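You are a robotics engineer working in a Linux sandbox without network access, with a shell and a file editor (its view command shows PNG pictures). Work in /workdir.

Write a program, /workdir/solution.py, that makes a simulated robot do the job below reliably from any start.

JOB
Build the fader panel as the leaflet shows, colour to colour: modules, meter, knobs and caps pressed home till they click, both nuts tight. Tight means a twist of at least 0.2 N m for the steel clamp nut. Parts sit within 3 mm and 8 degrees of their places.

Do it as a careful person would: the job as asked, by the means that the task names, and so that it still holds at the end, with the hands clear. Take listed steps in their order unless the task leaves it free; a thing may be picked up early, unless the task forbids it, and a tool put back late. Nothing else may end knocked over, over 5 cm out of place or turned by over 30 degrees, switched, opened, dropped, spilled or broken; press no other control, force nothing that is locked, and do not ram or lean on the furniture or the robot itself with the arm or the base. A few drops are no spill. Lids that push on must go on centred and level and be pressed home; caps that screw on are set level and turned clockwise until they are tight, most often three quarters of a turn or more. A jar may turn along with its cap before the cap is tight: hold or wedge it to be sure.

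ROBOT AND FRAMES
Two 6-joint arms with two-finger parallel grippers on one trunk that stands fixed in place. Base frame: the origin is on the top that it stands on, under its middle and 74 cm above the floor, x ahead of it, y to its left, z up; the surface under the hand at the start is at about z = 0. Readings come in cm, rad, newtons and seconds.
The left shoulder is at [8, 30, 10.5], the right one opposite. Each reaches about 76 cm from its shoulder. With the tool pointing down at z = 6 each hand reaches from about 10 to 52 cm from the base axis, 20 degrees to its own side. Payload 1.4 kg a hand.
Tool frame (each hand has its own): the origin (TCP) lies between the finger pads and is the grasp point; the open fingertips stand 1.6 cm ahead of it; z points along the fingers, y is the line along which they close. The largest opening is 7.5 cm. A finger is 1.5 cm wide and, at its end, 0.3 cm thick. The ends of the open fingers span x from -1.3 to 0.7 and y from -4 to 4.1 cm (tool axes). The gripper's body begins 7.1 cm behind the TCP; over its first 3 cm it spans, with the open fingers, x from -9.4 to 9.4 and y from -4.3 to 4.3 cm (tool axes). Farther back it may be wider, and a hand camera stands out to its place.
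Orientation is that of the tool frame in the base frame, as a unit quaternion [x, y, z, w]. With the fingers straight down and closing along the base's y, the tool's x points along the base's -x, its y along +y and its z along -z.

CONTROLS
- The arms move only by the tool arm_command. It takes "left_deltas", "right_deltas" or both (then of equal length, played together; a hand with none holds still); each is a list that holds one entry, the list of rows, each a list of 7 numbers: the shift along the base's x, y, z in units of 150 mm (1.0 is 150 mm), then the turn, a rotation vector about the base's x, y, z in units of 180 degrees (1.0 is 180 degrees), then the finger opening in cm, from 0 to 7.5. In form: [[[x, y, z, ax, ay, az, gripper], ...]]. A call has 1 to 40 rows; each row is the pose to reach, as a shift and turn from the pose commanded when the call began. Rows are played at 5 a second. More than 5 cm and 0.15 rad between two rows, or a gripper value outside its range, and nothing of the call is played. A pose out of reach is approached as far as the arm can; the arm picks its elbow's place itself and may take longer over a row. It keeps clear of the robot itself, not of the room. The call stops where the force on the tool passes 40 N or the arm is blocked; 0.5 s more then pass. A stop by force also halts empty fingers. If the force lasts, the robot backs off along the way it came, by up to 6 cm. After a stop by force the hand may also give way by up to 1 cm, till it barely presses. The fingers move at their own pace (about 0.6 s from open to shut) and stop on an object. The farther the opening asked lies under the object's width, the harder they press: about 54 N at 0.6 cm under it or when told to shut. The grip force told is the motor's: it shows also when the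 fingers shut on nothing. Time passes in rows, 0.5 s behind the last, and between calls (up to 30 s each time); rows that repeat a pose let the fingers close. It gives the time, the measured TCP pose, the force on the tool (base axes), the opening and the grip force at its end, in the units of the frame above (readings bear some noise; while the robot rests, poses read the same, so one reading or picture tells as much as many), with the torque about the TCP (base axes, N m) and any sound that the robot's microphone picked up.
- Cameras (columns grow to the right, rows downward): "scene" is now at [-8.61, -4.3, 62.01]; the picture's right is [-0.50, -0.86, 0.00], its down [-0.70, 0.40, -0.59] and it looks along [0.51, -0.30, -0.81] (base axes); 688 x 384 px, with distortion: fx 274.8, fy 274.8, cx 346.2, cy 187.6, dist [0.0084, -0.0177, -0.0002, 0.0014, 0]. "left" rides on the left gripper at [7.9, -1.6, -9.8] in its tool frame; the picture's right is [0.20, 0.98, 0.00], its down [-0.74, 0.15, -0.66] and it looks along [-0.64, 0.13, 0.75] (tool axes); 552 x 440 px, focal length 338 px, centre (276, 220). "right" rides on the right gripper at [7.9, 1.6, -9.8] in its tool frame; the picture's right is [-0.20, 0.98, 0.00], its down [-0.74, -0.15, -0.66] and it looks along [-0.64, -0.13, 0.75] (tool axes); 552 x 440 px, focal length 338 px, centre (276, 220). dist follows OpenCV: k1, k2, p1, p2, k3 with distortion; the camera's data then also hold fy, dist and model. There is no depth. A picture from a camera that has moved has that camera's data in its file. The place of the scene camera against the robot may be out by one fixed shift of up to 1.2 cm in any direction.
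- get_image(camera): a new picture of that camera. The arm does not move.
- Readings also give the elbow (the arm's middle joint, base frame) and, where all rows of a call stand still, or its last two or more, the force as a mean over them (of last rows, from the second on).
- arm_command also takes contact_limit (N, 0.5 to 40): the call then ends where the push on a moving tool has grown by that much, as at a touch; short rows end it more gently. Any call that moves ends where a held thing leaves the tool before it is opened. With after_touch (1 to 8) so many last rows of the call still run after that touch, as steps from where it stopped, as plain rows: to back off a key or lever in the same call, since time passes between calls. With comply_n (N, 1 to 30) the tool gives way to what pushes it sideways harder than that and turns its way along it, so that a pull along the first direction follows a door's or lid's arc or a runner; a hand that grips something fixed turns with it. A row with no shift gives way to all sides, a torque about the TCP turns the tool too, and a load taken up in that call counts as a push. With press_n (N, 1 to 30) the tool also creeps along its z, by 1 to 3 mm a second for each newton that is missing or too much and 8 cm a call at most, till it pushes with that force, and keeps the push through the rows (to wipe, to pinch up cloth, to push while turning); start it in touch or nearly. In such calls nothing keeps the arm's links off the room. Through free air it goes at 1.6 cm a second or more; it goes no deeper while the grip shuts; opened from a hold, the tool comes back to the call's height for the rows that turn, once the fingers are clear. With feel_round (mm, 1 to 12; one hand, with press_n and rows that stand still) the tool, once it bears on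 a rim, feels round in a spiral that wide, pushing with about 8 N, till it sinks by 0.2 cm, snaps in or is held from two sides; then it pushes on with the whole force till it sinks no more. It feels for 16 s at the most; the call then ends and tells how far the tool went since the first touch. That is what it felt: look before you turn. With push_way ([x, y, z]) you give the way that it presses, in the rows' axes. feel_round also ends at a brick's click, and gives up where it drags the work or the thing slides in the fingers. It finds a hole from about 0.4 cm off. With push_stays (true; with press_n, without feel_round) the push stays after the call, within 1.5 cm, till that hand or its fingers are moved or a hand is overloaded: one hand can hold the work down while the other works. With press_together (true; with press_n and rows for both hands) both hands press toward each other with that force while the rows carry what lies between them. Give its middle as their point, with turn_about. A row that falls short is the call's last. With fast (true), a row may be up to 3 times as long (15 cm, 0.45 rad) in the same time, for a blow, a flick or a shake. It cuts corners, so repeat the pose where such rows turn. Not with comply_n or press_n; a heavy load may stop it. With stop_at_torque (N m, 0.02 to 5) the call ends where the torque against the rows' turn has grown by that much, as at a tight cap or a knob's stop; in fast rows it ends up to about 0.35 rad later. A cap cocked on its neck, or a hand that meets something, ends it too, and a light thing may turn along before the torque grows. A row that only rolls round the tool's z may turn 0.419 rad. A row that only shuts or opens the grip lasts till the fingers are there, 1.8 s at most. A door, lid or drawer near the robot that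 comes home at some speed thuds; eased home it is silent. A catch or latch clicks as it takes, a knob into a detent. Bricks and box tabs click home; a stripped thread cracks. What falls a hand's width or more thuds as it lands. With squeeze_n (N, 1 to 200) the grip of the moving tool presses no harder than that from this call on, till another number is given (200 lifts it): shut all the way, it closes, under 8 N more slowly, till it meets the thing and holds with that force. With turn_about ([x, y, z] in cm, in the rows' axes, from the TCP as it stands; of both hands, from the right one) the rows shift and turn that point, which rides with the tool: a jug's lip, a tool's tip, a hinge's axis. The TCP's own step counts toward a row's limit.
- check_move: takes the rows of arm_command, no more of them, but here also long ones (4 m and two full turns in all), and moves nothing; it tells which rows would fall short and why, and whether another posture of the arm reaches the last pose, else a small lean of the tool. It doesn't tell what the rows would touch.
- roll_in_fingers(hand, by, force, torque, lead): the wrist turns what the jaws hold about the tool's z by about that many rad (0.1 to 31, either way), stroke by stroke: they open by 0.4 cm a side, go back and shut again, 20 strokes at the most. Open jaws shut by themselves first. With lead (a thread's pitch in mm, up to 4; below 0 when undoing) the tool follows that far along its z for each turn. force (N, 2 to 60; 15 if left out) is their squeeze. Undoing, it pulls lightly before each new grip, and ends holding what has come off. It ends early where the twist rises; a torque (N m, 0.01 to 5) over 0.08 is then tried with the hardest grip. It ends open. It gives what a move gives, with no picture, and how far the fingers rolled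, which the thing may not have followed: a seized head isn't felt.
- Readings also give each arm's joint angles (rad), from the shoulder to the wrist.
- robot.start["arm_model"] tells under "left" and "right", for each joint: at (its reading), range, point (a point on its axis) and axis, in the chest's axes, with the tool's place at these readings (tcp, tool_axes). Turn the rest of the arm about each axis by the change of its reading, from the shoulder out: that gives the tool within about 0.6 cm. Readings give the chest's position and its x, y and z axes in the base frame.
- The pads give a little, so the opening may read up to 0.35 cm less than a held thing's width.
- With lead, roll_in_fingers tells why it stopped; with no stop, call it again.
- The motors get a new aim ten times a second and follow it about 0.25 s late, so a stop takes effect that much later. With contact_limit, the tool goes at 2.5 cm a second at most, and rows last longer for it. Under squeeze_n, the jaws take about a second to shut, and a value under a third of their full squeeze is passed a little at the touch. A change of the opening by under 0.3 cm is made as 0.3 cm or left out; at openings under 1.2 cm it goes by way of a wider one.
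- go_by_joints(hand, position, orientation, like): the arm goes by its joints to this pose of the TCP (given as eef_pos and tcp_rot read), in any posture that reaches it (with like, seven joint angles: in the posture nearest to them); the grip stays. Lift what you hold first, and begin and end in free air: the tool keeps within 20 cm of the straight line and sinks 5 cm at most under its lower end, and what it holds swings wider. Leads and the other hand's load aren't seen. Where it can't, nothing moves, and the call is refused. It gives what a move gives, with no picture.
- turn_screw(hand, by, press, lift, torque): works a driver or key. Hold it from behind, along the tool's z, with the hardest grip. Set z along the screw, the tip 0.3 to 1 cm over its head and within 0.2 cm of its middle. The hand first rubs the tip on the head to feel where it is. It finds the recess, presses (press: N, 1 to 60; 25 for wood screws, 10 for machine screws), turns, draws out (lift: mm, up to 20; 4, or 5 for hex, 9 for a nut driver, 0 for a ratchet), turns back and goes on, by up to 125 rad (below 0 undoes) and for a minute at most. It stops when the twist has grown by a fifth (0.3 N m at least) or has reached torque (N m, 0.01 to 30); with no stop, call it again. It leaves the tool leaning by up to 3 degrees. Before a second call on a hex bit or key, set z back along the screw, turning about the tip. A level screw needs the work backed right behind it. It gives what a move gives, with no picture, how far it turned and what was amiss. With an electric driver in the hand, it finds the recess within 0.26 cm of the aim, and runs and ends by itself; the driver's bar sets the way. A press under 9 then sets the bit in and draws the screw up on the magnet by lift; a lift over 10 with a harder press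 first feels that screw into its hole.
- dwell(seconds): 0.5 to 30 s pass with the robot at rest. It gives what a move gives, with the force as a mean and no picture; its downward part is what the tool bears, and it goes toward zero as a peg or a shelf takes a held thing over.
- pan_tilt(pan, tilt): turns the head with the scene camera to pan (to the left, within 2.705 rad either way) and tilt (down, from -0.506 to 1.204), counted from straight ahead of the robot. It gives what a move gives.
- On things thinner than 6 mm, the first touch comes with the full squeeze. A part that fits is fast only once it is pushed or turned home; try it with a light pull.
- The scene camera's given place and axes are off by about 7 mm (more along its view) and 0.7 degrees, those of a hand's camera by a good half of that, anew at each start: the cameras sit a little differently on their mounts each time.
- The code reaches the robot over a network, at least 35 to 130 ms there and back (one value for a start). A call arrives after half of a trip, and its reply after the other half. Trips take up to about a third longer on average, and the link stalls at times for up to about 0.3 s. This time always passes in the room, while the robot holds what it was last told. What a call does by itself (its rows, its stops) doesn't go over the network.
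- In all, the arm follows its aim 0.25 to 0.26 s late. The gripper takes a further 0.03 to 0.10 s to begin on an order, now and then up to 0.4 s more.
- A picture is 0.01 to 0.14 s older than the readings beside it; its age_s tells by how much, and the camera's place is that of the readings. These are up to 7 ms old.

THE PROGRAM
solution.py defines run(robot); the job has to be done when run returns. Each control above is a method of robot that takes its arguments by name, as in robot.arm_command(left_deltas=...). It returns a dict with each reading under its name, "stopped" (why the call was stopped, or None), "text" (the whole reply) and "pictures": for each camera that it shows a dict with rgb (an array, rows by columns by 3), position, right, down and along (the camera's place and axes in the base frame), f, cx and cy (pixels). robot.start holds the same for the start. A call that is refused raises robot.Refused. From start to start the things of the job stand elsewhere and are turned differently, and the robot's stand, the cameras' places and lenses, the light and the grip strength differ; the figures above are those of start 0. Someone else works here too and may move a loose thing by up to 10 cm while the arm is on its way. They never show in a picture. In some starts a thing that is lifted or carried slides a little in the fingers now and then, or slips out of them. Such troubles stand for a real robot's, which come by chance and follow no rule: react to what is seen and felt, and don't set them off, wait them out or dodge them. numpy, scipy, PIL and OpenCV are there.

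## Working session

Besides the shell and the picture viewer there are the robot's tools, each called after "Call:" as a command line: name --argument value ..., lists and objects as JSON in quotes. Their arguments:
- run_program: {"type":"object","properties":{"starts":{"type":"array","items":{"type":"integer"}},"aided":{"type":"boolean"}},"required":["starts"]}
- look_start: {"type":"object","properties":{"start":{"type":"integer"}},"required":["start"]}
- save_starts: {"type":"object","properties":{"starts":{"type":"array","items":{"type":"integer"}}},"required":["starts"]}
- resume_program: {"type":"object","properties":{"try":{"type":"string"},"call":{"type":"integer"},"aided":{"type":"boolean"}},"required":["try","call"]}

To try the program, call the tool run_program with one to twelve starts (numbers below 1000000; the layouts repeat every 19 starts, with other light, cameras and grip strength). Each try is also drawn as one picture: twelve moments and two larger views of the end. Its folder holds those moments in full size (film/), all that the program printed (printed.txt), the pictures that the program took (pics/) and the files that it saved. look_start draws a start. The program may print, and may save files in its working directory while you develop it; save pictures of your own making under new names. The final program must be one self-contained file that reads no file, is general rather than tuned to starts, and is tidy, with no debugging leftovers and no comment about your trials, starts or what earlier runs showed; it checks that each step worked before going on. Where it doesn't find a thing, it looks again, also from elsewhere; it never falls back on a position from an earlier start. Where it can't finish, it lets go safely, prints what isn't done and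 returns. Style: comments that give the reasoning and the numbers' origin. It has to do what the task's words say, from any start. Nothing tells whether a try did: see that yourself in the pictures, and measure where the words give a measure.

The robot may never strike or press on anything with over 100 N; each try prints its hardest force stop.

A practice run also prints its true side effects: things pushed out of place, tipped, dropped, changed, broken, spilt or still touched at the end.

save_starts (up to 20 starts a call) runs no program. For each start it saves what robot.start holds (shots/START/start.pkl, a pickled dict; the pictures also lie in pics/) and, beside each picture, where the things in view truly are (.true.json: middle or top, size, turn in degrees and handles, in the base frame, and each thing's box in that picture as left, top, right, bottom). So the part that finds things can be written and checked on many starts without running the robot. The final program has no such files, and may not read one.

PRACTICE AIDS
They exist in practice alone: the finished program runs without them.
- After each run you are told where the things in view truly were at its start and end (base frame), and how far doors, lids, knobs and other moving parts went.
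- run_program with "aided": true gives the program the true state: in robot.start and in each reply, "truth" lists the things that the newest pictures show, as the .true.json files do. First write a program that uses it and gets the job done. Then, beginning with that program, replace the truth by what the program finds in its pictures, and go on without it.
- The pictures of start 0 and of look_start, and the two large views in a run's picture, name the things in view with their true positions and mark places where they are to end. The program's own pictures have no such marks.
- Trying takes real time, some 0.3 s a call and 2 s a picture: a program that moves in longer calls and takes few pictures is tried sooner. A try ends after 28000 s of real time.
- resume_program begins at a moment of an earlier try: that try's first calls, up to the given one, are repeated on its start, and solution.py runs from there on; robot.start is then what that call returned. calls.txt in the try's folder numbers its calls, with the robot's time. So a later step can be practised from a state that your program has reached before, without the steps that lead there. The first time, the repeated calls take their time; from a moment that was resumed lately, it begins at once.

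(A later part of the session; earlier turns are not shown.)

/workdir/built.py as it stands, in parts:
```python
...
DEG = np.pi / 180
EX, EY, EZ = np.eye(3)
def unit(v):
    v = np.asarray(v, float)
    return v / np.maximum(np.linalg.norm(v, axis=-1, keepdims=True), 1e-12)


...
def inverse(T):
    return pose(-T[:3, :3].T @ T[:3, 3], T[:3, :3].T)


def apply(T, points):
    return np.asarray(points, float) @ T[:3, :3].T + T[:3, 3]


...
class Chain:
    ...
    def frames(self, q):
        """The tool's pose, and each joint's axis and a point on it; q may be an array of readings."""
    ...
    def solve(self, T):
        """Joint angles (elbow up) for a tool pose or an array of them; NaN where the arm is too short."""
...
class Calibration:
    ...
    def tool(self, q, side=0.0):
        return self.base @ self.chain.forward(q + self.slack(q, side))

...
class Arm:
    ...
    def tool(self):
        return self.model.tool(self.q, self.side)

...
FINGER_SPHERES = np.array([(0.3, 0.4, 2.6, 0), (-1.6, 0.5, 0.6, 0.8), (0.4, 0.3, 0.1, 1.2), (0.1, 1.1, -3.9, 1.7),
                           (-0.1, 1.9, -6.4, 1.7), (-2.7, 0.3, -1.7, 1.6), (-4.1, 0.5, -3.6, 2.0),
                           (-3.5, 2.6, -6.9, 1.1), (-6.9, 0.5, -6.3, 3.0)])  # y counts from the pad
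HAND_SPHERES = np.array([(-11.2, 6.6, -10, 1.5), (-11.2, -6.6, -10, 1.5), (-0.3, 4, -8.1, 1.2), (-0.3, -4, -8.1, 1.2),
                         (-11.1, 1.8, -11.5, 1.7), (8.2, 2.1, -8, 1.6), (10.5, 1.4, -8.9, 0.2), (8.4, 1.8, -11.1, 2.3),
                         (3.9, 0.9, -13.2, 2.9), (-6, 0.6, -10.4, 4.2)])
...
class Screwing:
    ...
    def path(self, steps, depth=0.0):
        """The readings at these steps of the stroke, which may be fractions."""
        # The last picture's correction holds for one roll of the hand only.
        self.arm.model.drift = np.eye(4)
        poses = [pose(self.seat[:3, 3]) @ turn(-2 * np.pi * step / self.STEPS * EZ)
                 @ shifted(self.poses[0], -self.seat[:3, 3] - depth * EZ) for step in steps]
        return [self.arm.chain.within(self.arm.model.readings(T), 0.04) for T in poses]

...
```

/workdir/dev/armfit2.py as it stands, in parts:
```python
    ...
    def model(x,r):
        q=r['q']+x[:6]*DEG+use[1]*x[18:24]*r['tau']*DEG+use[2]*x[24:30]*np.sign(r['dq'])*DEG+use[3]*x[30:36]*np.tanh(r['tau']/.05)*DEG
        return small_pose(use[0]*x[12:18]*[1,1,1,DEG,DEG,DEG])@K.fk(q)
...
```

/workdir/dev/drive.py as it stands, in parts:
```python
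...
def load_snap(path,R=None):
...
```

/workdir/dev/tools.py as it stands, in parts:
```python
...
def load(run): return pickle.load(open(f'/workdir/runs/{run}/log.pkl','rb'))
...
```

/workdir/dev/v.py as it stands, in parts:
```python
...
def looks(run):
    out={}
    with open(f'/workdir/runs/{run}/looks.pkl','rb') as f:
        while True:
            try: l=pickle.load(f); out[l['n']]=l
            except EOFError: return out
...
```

```bash
cd /workdir; python dev/v.py 050_start81 733,738,751,754,757,760 0 0.8 3; cp view/a.png view/b.png; python dev/v.py 050_start74 825,830,844,847 0 0.8 4; python - <<'E'
import cv2,numpy as np
a=cv2.imread('/workdir/view/b.png'); b=cv2.imread('/workdir/view/a.png'); b=cv2.resize(b,(a.shape[1],b.shape[0]*a.shape[1]//b.shape[1])); cv2.imwrite('/workdir/view/a.png',np.vstack([a,b]))
E
sed -n 260,420p src/d_arm.py; grep -E "^83[0-9] " runs/050_start74/dev.txt | cut -c1-420
```

```text
            n, size = 0, 1.0
            while size >= 1:
                n = max(n + 1, int(n * size))
                between = [last + (q - last) * k / n for k in range(n + 1)]
                poses = [self.chain.forward(point) for point in between]
                size = max((np.linalg.norm(gap(A, B).reshape(2, 3), axis=1) / (rows * self.STEP)).max()
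                           for A, B in zip(poses, poses[1:]))
            steps, last = steps + between[1:], q
        return steps

    def rest(self):
        """Waits until the arm has stopped swinging, which may take more than a second."""
        for _ in range(5):
            before = self.q
            self.read(self.robot.dwell(seconds=0.5))
            say('    rest', np.rint((self.q - before) * 1000)) if np.abs(self.q - before).max() > 0.015 else 0  # DEV
            if np.abs(self.q - before).max() < 0.008:
                return

    def command(self, aims, free=True, **options):
        """Plays joint commands as rows. free tells that the tool touches nothing at the end."""
        steps, before = self.spaced(self.aim, aims, 3 if options.get("fast") else 1), self.q
        for first in range(0, len(steps), 40):
            part = steps[first:first + 40]
            reply = self.robot.arm_command(**self.rows(part), **options)
            if not reply["stopped"]:
                for aim in part[:-1]:
                    self.moved_to(np.clip(self.q, aim - self.leads[1], aim - self.leads[0]))
            self.aim = part[-1].copy()
            self.read(reply)
            # A stop or a row that falls short sets the command back to where the arm is.
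            if reply["stopped"] or "out of reach" in reply["text"] or free and np.abs(self.aim - self.q).max() > 0.09:
                self.aim, self.aim_known = self.q.copy(), False
                return reply
        if free and np.abs(self.q - before).max() > 0.1:
            self.rest()
        if free and self.aim_known:
            lead = self.aim - self.q
            for way, sign in enumerate((-1, 1)):
                # A joint that slid shows its lead; one that should have shows that it needs more.
                shown = ((np.abs(self.q - before) > 0.003) & (sign * self.side > 0.5) & (sign * lead > 0)
                         | (sign * (lead - self.leads[way]) > 0))
                change = np.clip(lead - self.leads[way], -0.008, 0.008)
                self.leads[way] = np.clip(self.leads[way] + 0.5 * shown * change, -3 * self.DRAG, 3 * self.DRAG)
        return reply

    def leading(self, path):
        """The commands with which the joints pass along a path of readings."""
        aims, last, aim = [], self.here, self.q + self.leads.mean(axis=0)
        for q in path:
            moves = np.abs(q - last) > 0.001
            aim = np.where(moves, q + np.where(q > last, self.leads[1] + self.lash, self.leads[0] - self.lash), aim)
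            last = np.where(moves, q, last)
            aims.append(aim)
        return aims

    def follow(self, path, **options):
        if not self.aim_known:
            self.relax()
        return self.command(self.leading(path), **options)

    def cruise(self, legs):
        """Follows paths one after the other. The soft arm swings about once a second,
        and rows that are averaged over that time hardly set it off."""
        rows, last = [], self.here
        for leg in filter(len, legs):
            steps = [last] * 4 + self.spaced(last, leg, 0.95) + [leg[-1]] * 4
            rows, last = rows + [np.mean(steps[k:k + 5], axis=0) for k in range(len(steps) - 4)], leg[-1]
        self.follow(rows)

    def reaches(self, T, margin=0.05):
        """The readings for a pose, if no joint comes nearer than margin to its end."""
        q = self.model.readings(T)
        return None if q is None or self.chain.leeway(q) < margin else q

    def line(self, goal, step, origin=None):
        """The readings along the straight line to a pose; None if it leaves the arm's reach."""
        origin = self.tool if origin is None else origin
        way = gap(origin, goal)
        n = int(max(np.linalg.norm(way[:3]) / step, np.linalg.norm(way[3:]) / 0.1)) + 1
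        path = [self.reaches(nudged(origin, way * k / n), 0.015) for k in range(1, n + 1)]
        return None if any(q is None for q in path) else path

    def settle(self, goal, shift=0.1, twist=1.0 * DEG, point=np.zeros(3), tries=6):
        """Small corrections until a point of the tool is near its goal; both bounds may be per axis."""
        q = self.model.readings(goal)
        bounds = np.r_[np.broadcast_to(shift, 3), np.broadcast_to(twist, 3)]
        J = self.chain.jacobian(q, apply(self.chain.forward(q), point)) / bounds[:, None]
        for _ in range(tries):
            miss = J @ (q - self.here)
            if miss @ miss < 1:
                return
            # Each joint that is moved adds its scatter, so only those move that are worth it.
            best, step = miss @ miss, None
            for joints in self.SUBSETS:
                A = J[:, joints]
                change = np.linalg.solve(A.T @ A + np.eye(joints.sum()) / 0.05 ** 2, A.T @ miss)
                cost = ((miss - A @ change) ** 2).sum() + (A ** 2).sum() * self.SLIP ** 2
                if cost < best and np.abs(change).min() > 0.0011:
                    best, step = cost, np.eye(6)[:, joints] @ change
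            if step is None:
                return
            self.follow([self.here + step])

    def lowered(self, q, point, depth):
        """Readings with a point of the tool that much lower, by the shoulder alone.

        That joint is level with the work, and while the others stick they add no scatter.
        """
        return q + np.eye(6)[1] * depth / -self.chain.jacobian(q, apply(self.chain.forward(q), point))[2, 1]

    def pushing(self, q, point, force, twist=0.0):
        """The command with which a point of the tool, which is at the readings q, pushes down (N)
        and twists clockwise (N m)."""
        J = self.chain.jacobian(q, apply(self.chain.forward(q), point))
        torque = -force * J[2] / 100 - twist * J[5]
        drag = np.clip(torque / self.STIFFNESS, -self.DRAG, self.DRAG)
        return self.chain.within(q + self.leads.mean(axis=0) + drag + torque / self.STIFFNESS, 0.01)

    def set_grip(self, opening, **options):
        self.grip = float(np.clip(opening, 0, OPEN))
        return self.command([self.aim], free=False, **options)

    def picture(self):
        picture = Picture(self.robot.get_image(camera=self.hand)["pictures"][self.hand], self.hand)
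        picture.state = self.state
        picture.camera = self.tool @ self.model.mount
        back = inverse(self.model.mount)
        picture.blockers = [solid.moved(back) for solid in gripper_solids(self.opening)]
        return picture
830 1191s    look left free 0.0 0
830 1191s  plan red fader cap [ 8.05 17.13  0.63] 0 0.03 True ('left', True, 2.5, 6, 3.5)
831 1192s    ! arm_command None ["left hand out of reach, approached as far as the arm can: row 1 (row 1: the arm would meet the robot's body; short by 0.4 cm and 0.035 rad)"]
833 1194s    ! arm_command stopped in row 2 (left hand): the force on the tool passed its limit at 46 N (the readings are from after the stop) (hand on the robot's body); the commanded pose is now the measured one ["left hand out of reach, approached as far as the arm can: row 2 (row 2: the arm would meet the robot's body; short by 0.6 cm and 0.0 rad)"]
835 1197s    ! arm_command stopped in row 2 (left hand): the force on the tool passed its limit at 52 N (the readings are from after the stop) (hand on the robot's body); the commanded pose is now the measured one []
837 1200s    ! arm_command stopped in row 2 (left hand): the force on the tool passed its limit at 40 N (the readings are from after the stop) (hand on the robot's body); the commanded pose is now the measured one ["left hand out of reach, approached as far as the arm can: row 2 (row 2: the arm would meet the robot's body; short by 1.5 cm and 0.017 rad)"]
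837 1200s  at pick [0.18 0.8  5.22] [-1.3  0.3  6.5]
```

View /workdir/view/a.png

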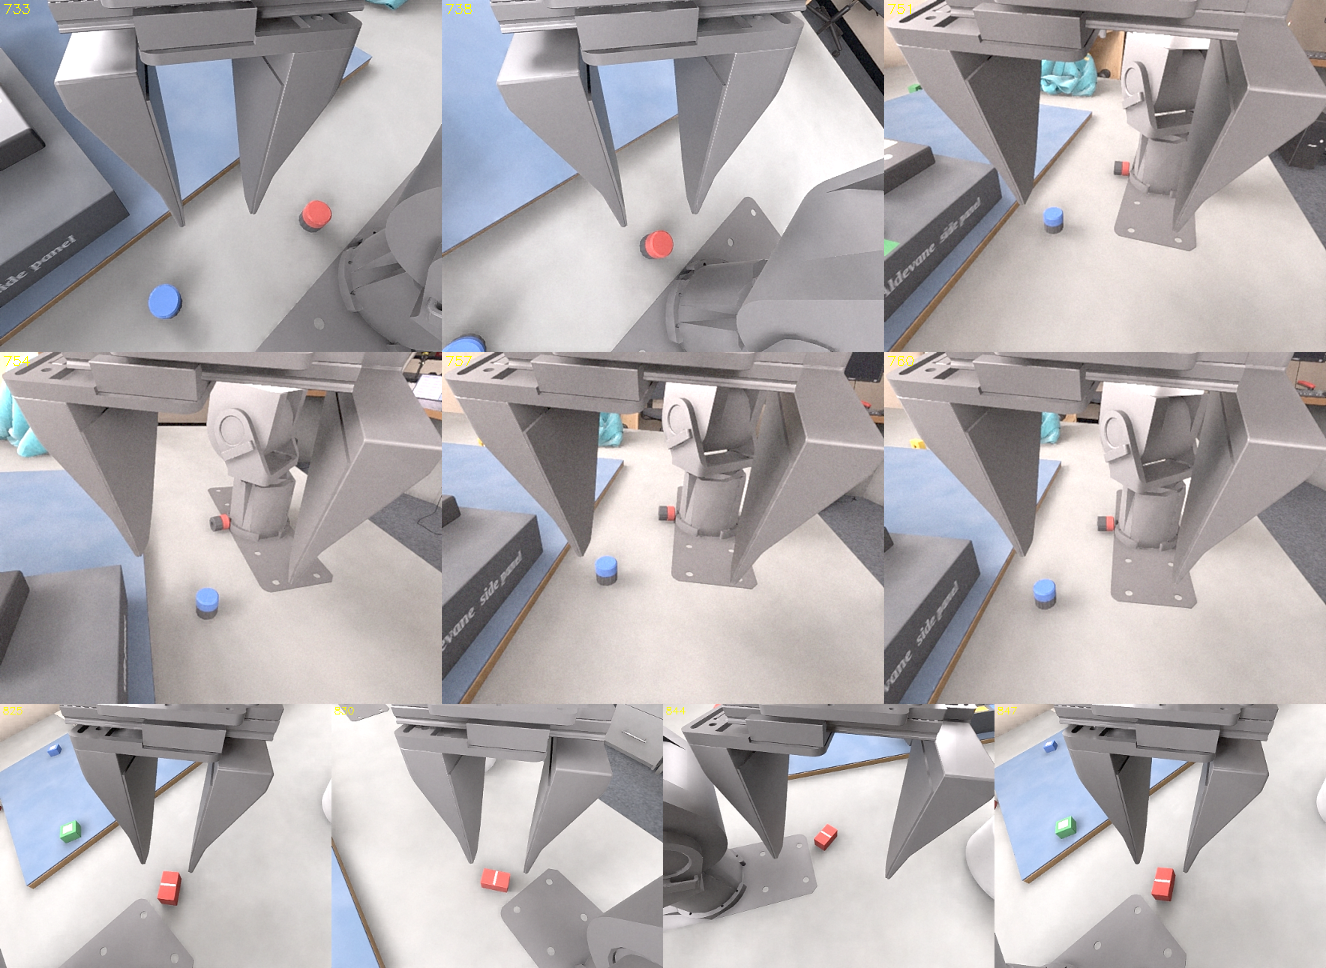

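```bash
cd /workdir; grep -h -A3 -H "out of reach" runs/04[3-9]_*/dev.txt runs/050_*/dev.txt | grep -E "out of reach|at pick|TROUBLE" | sed -E 's/runs\///; s/\/dev.txt//; s/hand out of reach, approached as far as the arm can: //; s/! arm_command//' | cut -c1-170 | head -50; echo; grep -H "passed its limit" runs/04[3-9]_*/dev.txt runs/050_*/dev.txt | cut -c1-200
```

```text
043_start44:399 528s     None ["right row 1 (row 1: the arm can't take that pose from this posture; short by 0.0 cm and 0.07 rad)"]
043_start44:415 548s     None ["right row 1 (row 1: the arm can't take that pose from this posture; short by 0.0 cm and 0.07 rad)"]
043_start44:430 567s     None ["right row 1 (row 1: the arm can't take that pose from this posture; short by 0.0 cm and 0.07 rad)"]
043_start44:445 586s     None ["right row 1 (row 1: the arm can't take that pose from this posture; short by 0.0 cm and 0.07 rad)"]
044_start1:543 825s     None ['left row 20 (row 20: the arm would meet the other arm; short by 1.2 cm and 0.017 rad)']
044_start1:545 829s     None ["left row 16 (row 16: the arm would meet the robot's body; short by 0.3 cm and 0.017 rad)"]
044_start1:554 854s     None ["right row 22 (row 22: the arm would meet the robot's body; short by 0.7 cm and 0.017 rad)"]
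044_start1:563 874s     None ["left row 2 (row 2: the arm would meet the robot's body; short by 0.5 cm and 0.0 rad)"]
044_start1-567 877s  at pick [ 0.02 -0.05  0.11] [ 0.7 -4.8  3.1]
044_start1-571 881s TROUBLE the fingers didn't get the blue knob as planned
044_start1:577 898s     None ['left row 28 (row 28: the arm would meet the other arm; short by 0.4 cm and 0.0 rad)']
044_start1:583 918s     None ['left row 35 (row 35: the arm would meet the other arm; short by 0.5 cm and 0.0 rad)']
044_start1:586 920s     None ["left row 1 (row 1: the arm would meet the robot's body; short by 0.7 cm and 0.017 rad)"]
044_start1:588 922s     None ["left row 1 (row 1: the arm would meet the robot's body; short by 1.2 cm and 0.0 rad)"]
044_start1:590 923s     None ["left row 1 (row 1: the arm would meet the robot's body; short by 1.2 cm and 0.017 rad)"]
044_start1:592 925s     None ["left row 1 (row 1: the arm would meet the robot's body; short by 1.3 cm and 0.017 rad)"]
044_start1-592 925s  at pick [0.69 0.42 4.03] [0.4 0.  1. ]
044_start1-595 928s TROUBLE the fingers didn't get the blue knob as planned
044_start1:599 942s     None ['left row 25 (row 25: the arm would meet the other arm; short by 0.3 cm and 0.0 rad)']
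044_start1:605 961s     None ['left row 34 (row 34: the arm would meet the other arm; short by 0.5 cm and 0.0 rad)']
044_start1:608 964s     None ["left row 1 (row 1: the arm would meet the robot's body; short by 1.2 cm and 0.035 rad)"]
044_start1:610 966s     None ["left row 1 (row 1: the arm would meet the robot's body; short by 1.5 cm and 0.017 rad)"]
044_start1:612 968s     None ["left row 1 (row 1: the arm would meet the robot's body; short by 1.3 cm and 0.017 rad)"]
044_start1:614 969s     None ["left row 1 (row 1: the arm would meet the robot's body; short by 1.7 cm and 0.017 rad)"]
044_start1-614 969s  at pick [0.57 0.84 4.01] [0.4 0.2 0.8]
044_start1-617 972s TROUBLE the fingers didn't get the blue knob as planned
044_start1:621 989s     None ['left row 29 (row 29: the arm would meet the other arm; short by 0.7 cm and 0.0 rad)']
044_start1:624 992s     None ["left row 1 (row 1: the arm would meet the robot's body; short by 0.4 cm and 0.0 rad)"]
044_start1:626 993s     None ["left row 1 (row 1: the arm would meet the robot's body; short by 2.2 cm and 0.017 rad)"]
044_start1:628 995s     None ["left row 1 (row 1: the arm would meet the robot's body; short by 2.0 cm and 0.017 rad)"]
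044_start1:630 996s     None ["left row 1 (row 1: the arm would meet the robot's body; short by 2.0 cm and 0.017 rad)"]
044_start1-630 996s  at pick [0.41 1.31 3.5 ] [-1.   2.2 -0.3]
044_start1-633 999s TROUBLE the fingers didn't get the blue knob as planned
044_start10:1088 1575s     None ["left row 30 (row 30: the arm would meet the robot's body; short by 0.6 cm and 0.035 rad)"]
044_start10:1090 1579s     None ["left row 13 (row 13: the arm would meet the robot's body; short by 0.3 cm and 0.0 rad)"]
044_start10:1092 1584s     None ["left row 17 (row 17: the arm would meet the robot's body; short by 0.7 cm and 0.0 rad)"]
044_start10-1092 1584s TROUBLE the left arm doesn't get there
044_start3:1530 2513s     None ["right row 18 (row 18: the arm would meet the robot's body; short by 0.9 cm and 0.0 rad)"]
044_start3:1535 2520s     None ["right row 4 (row 4: the arm would meet the robot's body; short by 1.3 cm and 0.0 rad)"]
044_start3:1537 2522s     None ["right row 1 (row 1: the arm would meet the robot's body; short by 1.2 cm and 0.0 rad)"]
044_start3:1539 2523s     None ["right row 1 (row 1: the arm would meet the robot's body; short by 1.1 cm and 0.017 rad)"]
044_start3:1541 2525s     None ["right row 1 (row 1: the arm would meet the robot's body; short by 1.0 cm and 0.017 rad)"]
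044_start3-1541 2525s  at pick [0.04 0.15 1.04] [0.3 1.  1.3]
044_start3-1545 2529s TROUBLE the fingers didn't get the green keycap as planned
044_start3:1556 2551s     None ["right row 2 (row 2: the arm would meet the robot's body; short by 1.5 cm and 0.07 rad)"]
044_start3:1558 2552s     None ["right row 1 (row 1: the arm would meet the robot's body; short by 3.0 cm and 0.07 rad)"]
044_start3:1560 2554s     None ["right row 1 (row 1: the arm would meet the robot's body; short by 2.7 cm and 0.07 rad)"]
044_start3:1562 2555s     None ["right row 1 (row 1: the arm would meet the robot's body; short by 2.9 cm and 0.07 rad)"]
044_start3-1562 2555s  at pick [-1.32 -0.11  2.44] [-0.1 -0.1  1.5]
044_start3-1566 2559s TROUBLE the fingers didn't get the green keycap as planned

runs/044_start6/dev.txt:1286 2219s    ! arm_command stopped in row 4 (left hand): the force on the tool passed its limit at 40 N (the readings are from after the stop); the commanded pose is now the m
runs/044_start6/dev.txt:1286 2219s TROUBLE the left arm was stopped: stopped in row 4 (left hand): the force on the tool passed its limit at 40 N (the readings are from after the stop); the commanded 
runs/045_start49/dev.txt:1071 1432s    ! arm_command stopped in row 3 (left hand): the force on the tool passed its limit at 40 N (the readings are from after the stop); the commanded pose is now the 
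runs/045_start49/dev.txt:1071 1432s TROUBLE the left arm was stopped: stopped in row 3 (left hand): the force on the tool passed its limit at 40 N (the readings are from after the stop); the commanded
runs/045_start52/dev.txt:1231 1581s    ! arm_command stopped in row 4 (right hand): the force on the tool passed its limit at 40 N (the readings are from after the stop); the commanded pose is now the
runs/045_start52/dev.txt:1231 1581s TROUBLE the right arm was stopped: stopped in row 4 (right hand): the force on the tool passed its limit at 40 N (the readings are from after the stop); the command
runs/050_start74/dev.txt:833 1194s    ! arm_command stopped in row 2 (left hand): the force on the tool passed its limit at 46 N (the readings are from after the stop) (hand on the robot's body); the 
runs/050_start74/dev.txt:835 1197s    ! arm_command stopped in row 2 (left hand): the force on the tool passed its limit at 52 N (the readings are from after the stop) (hand on the robot's body); the 
runs/050_start74/dev.txt:837 1200s    ! arm_command stopped in row 2 (left hand): the force on the tool passed its limit at 40 N (the readings are from after the stop) (hand on the robot's body); the 
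```

```bash
cd /workdir; sed -n 1,175p src/e_space.py
```

```text
from d_arm import *

# ---------------------------------------------------------------------------
# What is in the hand's way, and ways round it.
# ---------------------------------------------------------------------------

# Bounds of x and y in the console's frame: of the table as far as the arms reach, the parts board and the console.
TABLE = (-38.5, 30, -72, 65)
BOARD = (-11.6, 20.4, -43.2, 37.2)
CONSOLE_TOP = (-10.5, 10.5, -17.5, 11.5)
CLOTH = np.array([(12.5, -69.5), (14, -62.5), (5.3, -51), (-3, -50.5), (-8, -52.5), (-8.5, -59.5), (-3, -69)])


def inside(bounds, points):
    x, y, _ = np.moveaxis(points, -1, 0)
    return (x > bounds[0]) & (x < bounds[1]) & (y > bounds[2]) & (y < bounds[3])


def post_solid(x, y, radius, z0, z1):
    angle = np.arange(8) * np.pi / 4
    return Solid([(x + 1.04 * radius * np.cos(a), y + 1.04 * radius * np.sin(a), z) for a in angle for z in (z0, z1)])


def room_solids(console, leaflet, base=np.eye(4)):
    """Table, board, leaflet, walls and a heap of cloth as the cameras show them round the console,
    the last three with a little to spare; then the robot's own mast and feet.
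    leaflet holds the y bounds of that, in the console's frame."""
    lean = 28 * np.tan(20 * DEG)
    room = [box_solid((BOARD[0], BOARD[2], -5), (BOARD[1], BOARD[3], MAT)),
            Solid([(x, y, z) for y in leaflet for x, z in ((22.0, 0), (40, 0), (22.0 + lean, 28), (40, 28))]),
            box_solid((42, -100, 0), (60, 100, 90)), box_solid((-60, 65, 0), (60, 90, 90)),
            Solid([(*(share * corner + (1 - share) * CLOTH.mean(axis=0)), z)
                   for corner in CLOTH for share, z in ((1, 0), (1, 5), (0.75, 9))])]
    robot = [post_solid(0, 0, radius, 0, top) for radius, top in ((5.5, 6), (3.8, 11), (2.8, 70))]
    for y in (30, -30):
        robot += [box_solid((2.5, y - 10.2, 0), (9.8, y + 10.2, 0.5)), post_solid(6.2, y, 3.8, 0, 13)]
    table = box_solid((-100, -150, -9), (150, 150, 0))
    return [table] + [s.moved(console) for s in room] + [s.moved(base) for s in robot]


@functools.lru_cache(maxsize=32)
def hand_points(opening):
    """Points on the hand (tool frame), and how much room to leave round each."""
    fingers = []
    for z in (TIP, 1.0, 0.5, 0.0, -0.7, -1.4, -2.5, -3.7, -5.0, -6.5):
        far = np.interp(z, (-6.5, -5.0, -3.7, TIP), (-9.2, -8.2, -5.3, -0.54))
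        thick = np.interp(z, (-5.1, -1.4, TIP), (2.4, 0.74, 0.28))
        for share in np.linspace(0, 1, min(6, int((0.73 - far) / 0.7) + 2)):
            x, out = 0.73 + share * (far - 0.73), thick + share * (0.28 - thick)
            fingers += [(x, side * (opening / 2 + y), z) for side in (1, -1) for y in (0, out)]
    # The body's size is given for its first 3 cm; the wrist behind it is off the tool's axis.
    body = [(x, y, -7.1) for x in np.linspace(-9.4, 9.4, 9) for y in np.linspace(-4.3, 4.3, 5)]
    body += [(x, y, -11.5) for x in np.linspace(-9.4, 9.4, 5) for y in (-4.3, 0, 4.3)]
    body += [(x, y, z) for x in (-8.4, -4.4, -0.4) for y in (-4, 0, 4) for z in (-16, -21)]
    return np.array(fingers + body), np.r_[np.zeros(len(fingers)), np.full(len(body), 0.3)]


# The robot keeps a hand off its own body, going by its readings. These spheres on the right hand
# (x, y, z, radius) and the capsules in guard_room match check_move's answers to about 0.5 cm.
FINGER_SPHERES = np.array([(0.3, 0.4, 2.6, 0), (-1.6, 0.5, 0.6, 0.8), (0.4, 0.3, 0.1, 1.2), (0.1, 1.1, -3.9, 1.7),
                           (-0.1, 1.9, -6.4, 1.7), (-2.7, 0.3, -1.7, 1.6), (-4.1, 0.5, -3.6, 2.0),
                           (-3.5, 2.6, -6.9, 1.1), (-6.9, 0.5, -6.3, 3.0)])  # y counts from the pad
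HAND_SPHERES = np.array([(-11.2, 6.6, -10, 1.5), (-11.2, -6.6, -10, 1.5), (-0.3, 4, -8.1, 1.2), (-0.3, -4, -8.1, 1.2),
                         (-11.1, 1.8, -11.5, 1.7), (8.2, 2.1, -8, 1.6), (10.5, 1.4, -8.9, 0.2), (8.4, 1.8, -11.1, 2.3),
                         (3.9, 0.9, -13.2, 2.9), (-6, 0.6, -10.4, 4.2)])


def guard_room(chain, q, opening):
    """How far the hand is from where that guard stops it, at these readings or at each of many."""
    T, _, (foot, shoulder, elbow, *_) = chain.frames(np.nan_to_num(q))
    finger = FINGER_SPHERES + (0, opening / 2, 0, 0)
    spheres = np.r_[finger, finger * (1, -1, 1, 1), HAND_SPHERES * (1, -np.sign(chain.foot[1]), 1, 1)]
    centres = np.moveaxis(spheres[:, :3] @ np.swapaxes(T[..., :3, :3], -1, -2) + T[..., None, :3, 3], -2, 0)
    foot, outward, up = foot * (1, 1, 0), unit((shoulder - foot) * (1, 1, 0)), unit(elbow - shoulder)
    other = chain.foot * (1, -1, 0)
    # (one end, the way to the other, radius): the mast and its drum; both feet; the other arm,
    # which is parked upright; this arm's shoulder and upper arm
    capsules = [(np.zeros(3), 70 * EZ, 0.3), (np.zeros(3), 4 * EZ, 4.6),
                *((at + (1.5, -8.3, z), 16.6 * EY, 1.7) for at in (foot, other) for z in (0.5, 2, 3.5, 5)),
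                (other + 10.6 * EZ, 25 * EZ, 3.0),
                (foot + 10.6 * EZ - outward, 3 * outward, 4.1),
                (shoulder + 1.8 * up - 2.6 * np.cross(np.cross(EZ, outward), up), 24 * up, 4.8)]
    room = np.inf
    for end, along, radius in capsules:
        share = np.clip(((centres - end) * along).sum(-1) / (along * along).sum(-1), 0, 1)
        distance = np.linalg.norm(centres - end - share[..., None] * along, axis=-1)
        room = np.minimum(room, (distance.T - spheres[:, 3]).min(axis=-1) - radius)
    return room


class Obstacles:
    """Solids gathered for quick tests of many points."""

    def __init__(self, solids):
        self.solids = list(solids)
        self.low = np.array([s.corners.min(axis=0) for s in self.solids])
        self.high = np.array([s.corners.max(axis=0) for s in self.solids])

    def clearance(self, points, pad=0.0, most=3.0):
        """The least distance of the points from the solids, or most if it is more than that."""
        near = ((self.low < points.max(axis=0) + most) & (self.high > points.min(axis=0) - most)).all(axis=1)
        solids = [s for s, is_near in zip(self.solids, near) if is_near]
        if not solids:
            return most
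        planes = np.concatenate([s.planes for s in solids])
        first = np.cumsum([0] + [len(s.planes) for s in solids[:-1]])
        distance = np.maximum.reduceat(planes[:, :3] @ points.T + planes[:, 3:], first)
        return min(most, float((distance - pad).min()))

    def room(self, arm, q, opening, load=np.zeros((0, 3))):
        """The clearance of hand, load (points in the tool's frame), elbow and forearm at these readings."""
        points, pad = hand_points(round(opening, 1))
        joints = apply(arm.model.base, arm.chain.frames(q)[2][2:4])
        forearm = joints[0] + np.linspace(0, 1, 4)[:, None] * (joints[1] - joints[0])
        return min(self.clearance(apply(arm.model.tool(q), np.r_[points, load]), np.r_[pad, np.zeros(len(load))]),
                   self.clearance(forearm, 4.5, 8.0), guard_room(arm.chain, q, opening))

    def admit(self, T, opening, margin):
        """Whether the hand fits in at T, also if it is off sideways by margin."""
        points, pad = hand_points(round(opening, 1))
        points = apply(T, points) + margin * np.array([EX, EY, -EX, -EY])[:, None]
        return self.clearance(points.reshape(-1, 3), np.tile(pad, 4), 0.5) > 0.1


def arm_solids(arm):
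    """An arm as boxes, for the other one to keep away from and to know what it hides."""
    joints = arm.chain.frames(arm.q)[2]
    cube = np.array(list(itertools.product((-4, 4), repeat=3)))
    ends = [joints[1], joints[2], joints[3], apply(arm.tool, (-4.4, 0, -14))]
    links = [Solid(np.r_[a + cube, b + cube]) for a, b in zip(ends, ends[1:])]
    return links + [Solid(apply(arm.tool, hand_points(round(arm.opening, 1))[0])[::3])]


def raised(arm, q, height, way=EZ):
    """Readings with the TCP moved that far up, or along another way. The fingers lean outward
    as far as is needed to keep the wrist off its end and the elbow from stretching."""
    T = shifted(arm.model.tool(q), height * way)
    outward = unit((T[:3, 3] - arm.chain.foot) * (1, 1, 0))
    poses = pose(T[:3, 3], rotation(np.outer(np.arange(0, 50, 0.5) * DEG, np.cross(outward, EZ))) @ T[:3, :3])
    readings = np.nan_to_num(arm.model.rough_readings(poses))
    good = ((readings[:, 3] < arm.chain.range[3, 1] - 0.05) & (readings[:, 2] > min(q[2] - 0.02, 0.5))
            & (arm.chain.overbend(readings) < arm.chain.overbend(q) + 0.01) & (np.abs(readings - q).max(axis=1) < 0.7))
    return arm.chain.within(arm.model.readings(poses[np.argmax(good)]), 0.04) if good.any() else q


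SLANTS = EZ + rotation(np.outer(np.arange(8) * np.pi / 4, EZ))[:, 0]


def way_out(arm, q, room):
    """Readings that lead up from q in steps of 2 cm, at a slant where that gives more room."""
    path = [q]
    for _ in range(6):
        def merit(step):
            return -np.inf if step is path[-1] else min(room(step), 2.5)

        step = raised(arm, path[-1], 2)
        if merit(step) < 2.2:
            slanted = max((raised(arm, path[-1], 2, way) for way in SLANTS), key=merit)
            step = slanted if merit(slanted) > merit(step) + 0.3 else step
        path.append(step)
    return path


def plan_way(arm, goal, opening, solids, shunned, least=0):
    """Three paths of readings that lead to the goal (readings): up, across by the joints, and down.

    The fingers end with that opening. The way across also keeps out of the shunned solids.
    Up and down are at least that many steps long. None if no free way is found.
    """
    near, everything = Obstacles(solids), Obstacles(solids + shunned)
    load = arm.load.points if arm.load else np.zeros((0, 3))

    def room(q):
        return everything.room(arm, q, max(arm.opening, opening), load)
```

```bash
cd /workdir/dev; cat > t_p74.py <<'E'
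import sys; sys.path[:0]=['/workdir/dev','/workdir/src']
from drive import *
import v as V
def moves(run):
    out=[]
    with open(f'/workdir/runs/{run}/moves.pkl','rb') as f:
        while True:
            try: out.append(pickle.load(f))
            except EOFError: return out
def parts(chain,q,opening):
    T, _, (foot, shoulder, elbow, *_) = chain.frames(q)
    finger = FINGER_SPHERES + (0, opening / 2, 0, 0)
    spheres = np.r_[finger, finger * (1, -1, 1, 1), HAND_SPHERES * (1, -np.sign(chain.foot[1]), 1, 1)]
    centres = apply(T,spheres[:,:3])
    foot, outward, up = foot * (1, 1, 0), unit((shoulder - foot) * (1, 1, 0)), unit(elbow - shoulder)
    caps = dict(mast=(np.zeros(3), 70 * EZ, 0.3), drum=(np.zeros(3), 4 * EZ, 4.6),**{f'foot{z}':(foot + (1.5, -8.3, z), 16.6 * EY, 1.7) for z in (0.5,2,3.5,5)},sh=(foot + 10.6 * EZ - outward, 3 * outward, 4.1),up=(shoulder + 1.8 * up - 2.6 * np.cross(np.cross(EZ, outward), up), 24 * up, 4.8))
    r=[]
    for k,(end,along,radius) in caps.items():
        share=np.clip((centres-end)@along/(along@along),0,1); d=np.linalg.norm(centres-end-share[:,None]*along,axis=1)-spheres[:,3]-radius
        r.append((round(d.min(),1),k,spheres[d.argmin(),:3].tolist()))
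    return sorted(r)[:2]
if __name__=='__main__':
    job=load_snap('/workdir/runs/050_start74/snap_822.pkl'); arm=job.arms[0]
    print(arm.model.value[:6]/DEG, arm.model.value[6:9])
    for m in moves('050_start74'):
        if 826<=m['n']<=838:
            print(m['n'],len(m['aims']),'q0',m['q0'],'q1',m['q1'],m['force'])
            print('    first aim',parts(arm.chain,m['aims'][0],3.5),'\n    last aim',parts(arm.chain,m['aims'][-1],3.5),'\n    q1',parts(arm.chain,m['q1'],3.5),'\n    true',parts(arm.chain,arm.chain.solve(arm.model.tool(m['q1'])),3.5), parts(arm.chain,m['q1']+arm.model.value[:6],3.5))
    job=load_snap('/workdir/runs/050_start81/snap_730.pkl'); arm=job.arms[1]; L=V.looks('050_start81')
    K=[T for k,c,T,s,d in L[751]['things'] if k=='knob' and c=='red']; print(len(K))
    K=[T for k,c,T,s,d in L[738]['things'] if k=='knob' and c=='red'][0]
    for m in moves('050_start81'):
        if 738<=m['n']<=741:
            T=arm.model.tool(m['q1']); print(m['n'],m['q1'],m['force'],'axis in tool',apply(inverse(T)@K,np.array([(0,0,0),(0,0,.83),(0,0,1.66)])).round(2).tolist(),'y',T[:3,1],'z',T[:3,2],parts(arm.chain,m['q1'],3.2))
E
python t_p74.py
```

```text
[-0.269  0.131  0.15   3.148 -0.325  0.249] [ 1.471 -0.442 -0.585]
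827 29 q0 [ 1.487 -0.234  2.068  1.442  1.686  0.618] q1 [ 1.826 -0.367  2.351  1.199  1.627 -0.627] [-1.65 -2.66 16.17]
    first aim [(5.8, 'foot5', [0.3, 2.15, 2.6]), (6.3, 'mast', [-11.2, -6.6, -10.0])] 
    last aim [(1.4, 'foot5', [0.4, -2.05, 0.1]), (1.8, 'foot3.5', [0.4, -2.05, 0.1])] 
    q1 [(1.5, 'foot5', [0.4, -2.05, 0.1]), (2.3, 'foot3.5', [0.3, -2.15, 2.6])] 
    true [(0.1, 'foot5', [0.4, -2.05, 0.1]), (0.6, 'foot3.5', [0.3, -2.15, 2.6])] [(0.6, 'foot5', [0.4, -2.05, 0.1]), (1.1, 'foot3.5', [0.3, -2.15, 2.6])]
830 8 q0 [ 1.826 -0.367  2.351  1.199  1.627 -0.627] q1 [ 1.826 -0.367  2.351  1.199  1.627 -0.627] [-1.5 -2.9 16.7]
    first aim [(1.1, 'foot5', [0.4, -2.05, 0.1]), (1.5, 'foot3.5', [0.4, -2.05, 0.1])] 
    last aim [(1.3, 'foot5', [0.1, -2.85, -3.9]), (1.4, 'sh', [8.4, -1.8, -11.1])] 
    q1 [(1.5, 'foot5', [0.4, -2.05, 0.1]), (2.3, 'foot3.5', [0.3, -2.15, 2.6])] 
    true [(0.1, 'foot5', [0.4, -2.05, 0.1]), (0.6, 'foot3.5', [0.3, -2.15, 2.6])] [(0.6, 'foot5', [0.4, -2.05, 0.1]), (1.1, 'foot3.5', [0.3, -2.15, 2.6])]
832 1 q0 [ 1.824 -0.377  2.349  1.204  1.627 -0.627] q1 [ 1.826 -0.342  2.339  1.213  1.627 -0.628] [-1.2 -1.5  8. ]
    first aim [(1.5, 'foot2', [0.4, -2.05, 0.1]), (1.5, 'foot5', [0.1, -2.85, -3.9])] 
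    last aim [(1.5, 'foot2', [0.4, -2.05, 0.1]), (1.5, 'foot5', [0.1, -2.85, -3.9])] 
    q1 [(1.5, 'foot5', [0.4, -2.05, 0.1]), (2.2, 'foot3.5', [0.3, -2.15, 2.6])] 
    true [(0.2, 'foot5', [0.4, -2.05, 0.1]), (0.5, 'foot3.5', [0.3, -2.15, 2.6])] [(0.7, 'foot5', [0.4, -2.05, 0.1]), (1.1, 'foot3.5', [0.3, -2.15, 2.6])]
834 1 q0 [ 1.827 -0.346  2.337  1.216  1.627 -0.628] q1 [ 1.829 -0.325  2.332  1.22   1.63  -0.625] [-0.6 -0.4  5.6]
    first aim [(1.4, 'drum', [-11.2, 6.6, -10.0]), (1.4, 'foot2', [0.4, -2.05, 0.1])] 
    last aim [(1.4, 'drum', [-11.2, 6.6, -10.0]), (1.4, 'foot2', [0.4, -2.05, 0.1])] 
    q1 [(1.5, 'foot5', [0.4, -2.05, 0.1]), (2.1, 'foot3.5', [0.3, -2.15, 2.6])] 
    true [(0.2, 'foot5', [0.4, -2.05, 0.1]), (0.5, 'foot3.5', [0.3, -2.15, 2.6])] [(0.7, 'foot5', [0.3, -2.15, 2.6]), (1.1, 'foot3.5', [0.3, -2.15, 2.6])]
836 1 q0 [ 1.831 -0.328  2.33   1.222  1.63  -0.623] q1 [ 1.834 -0.365  2.346  1.208  1.632 -0.623] [-1.3  0.3  6.5]
    first aim [(1.2, 'foot5', [0.1, -2.85, -3.9]), (1.4, 'foot2', [0.4, -2.05, 0.1])] 
    last aim [(1.2, 'foot5', [0.1, -2.85, -3.9]), (1.4, 'foot2', [0.4, -2.05, 0.1])] 
    q1 [(1.5, 'foot5', [0.4, -2.05, 0.1]), (2.2, 'foot3.5', [0.3, -2.15, 2.6])] 
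    true [(0.2, 'foot5', [0.4, -2.05, 0.1]), (0.6, 'foot3.5', [0.3, -2.15, 2.6])] [(0.7, 'foot5', [0.4, -2.05, 0.1]), (1.2, 'foot3.5', [0.3, -2.15, 2.6])]
838 1 q0 [ 1.833 -0.367  2.346  1.211  1.634 -0.623] q1 [ 1.833 -0.367  2.344  1.211  1.634 -0.623] [-0.08 -0.91  2.74]
    first aim [(1.5, 'foot5', [0.4, -2.05, 0.1]), (2.3, 'foot3.5', [0.3, -2.15, 2.6])] 
    last aim [(1.5, 'foot5', [0.4, -2.05, 0.1]), (2.3, 'foot3.5', [0.3, -2.15, 2.6])] 
    q1 [(1.5, 'foot5', [0.4, -2.05, 0.1]), (2.2, 'foot3.5', [0.3, -2.15, 2.6])] 
    true [(0.2, 'foot5', [0.4, -2.05, 0.1]), (0.6, 'foot3.5', [0.3, -2.15, 2.6])] [(0.7, 'foot5', [0.3, -2.15, 2.6]), (1.2, 'foot3.5', [0.3, -2.15, 2.6])]
0
738 [-0.019  0.072  2.435  1.229  1.665  0.642] [0.21 1.17 1.29] axis in tool [[-0.25, 0.39, 2.39], [0.07, 0.05, 1.7], [0.38, -0.29, 1.01]] y [ 0.449  0.792 -0.414] z [-0.551 -0.119 -0.826] [(1.0, 'sh', [0.1, -2.7, -3.9]), (1.1, 'foot0.5', [0.3, -2.0, 2.6])]
740 [-0.019  0.066  2.435  1.234  1.676  0.637] [1.11 0.73 3.11] axis in tool [[-0.2, 0.64, 2.42], [0.11, 0.3, 1.74], [0.43, -0.05, 1.05]] y [ 0.441  0.794 -0.419] z [-0.55  -0.13  -0.825] [(0.9, 'sh', [0.1, -2.7, -3.9]), (1.0, 'foot2', [0.3, -2.0, 2.6])]
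```

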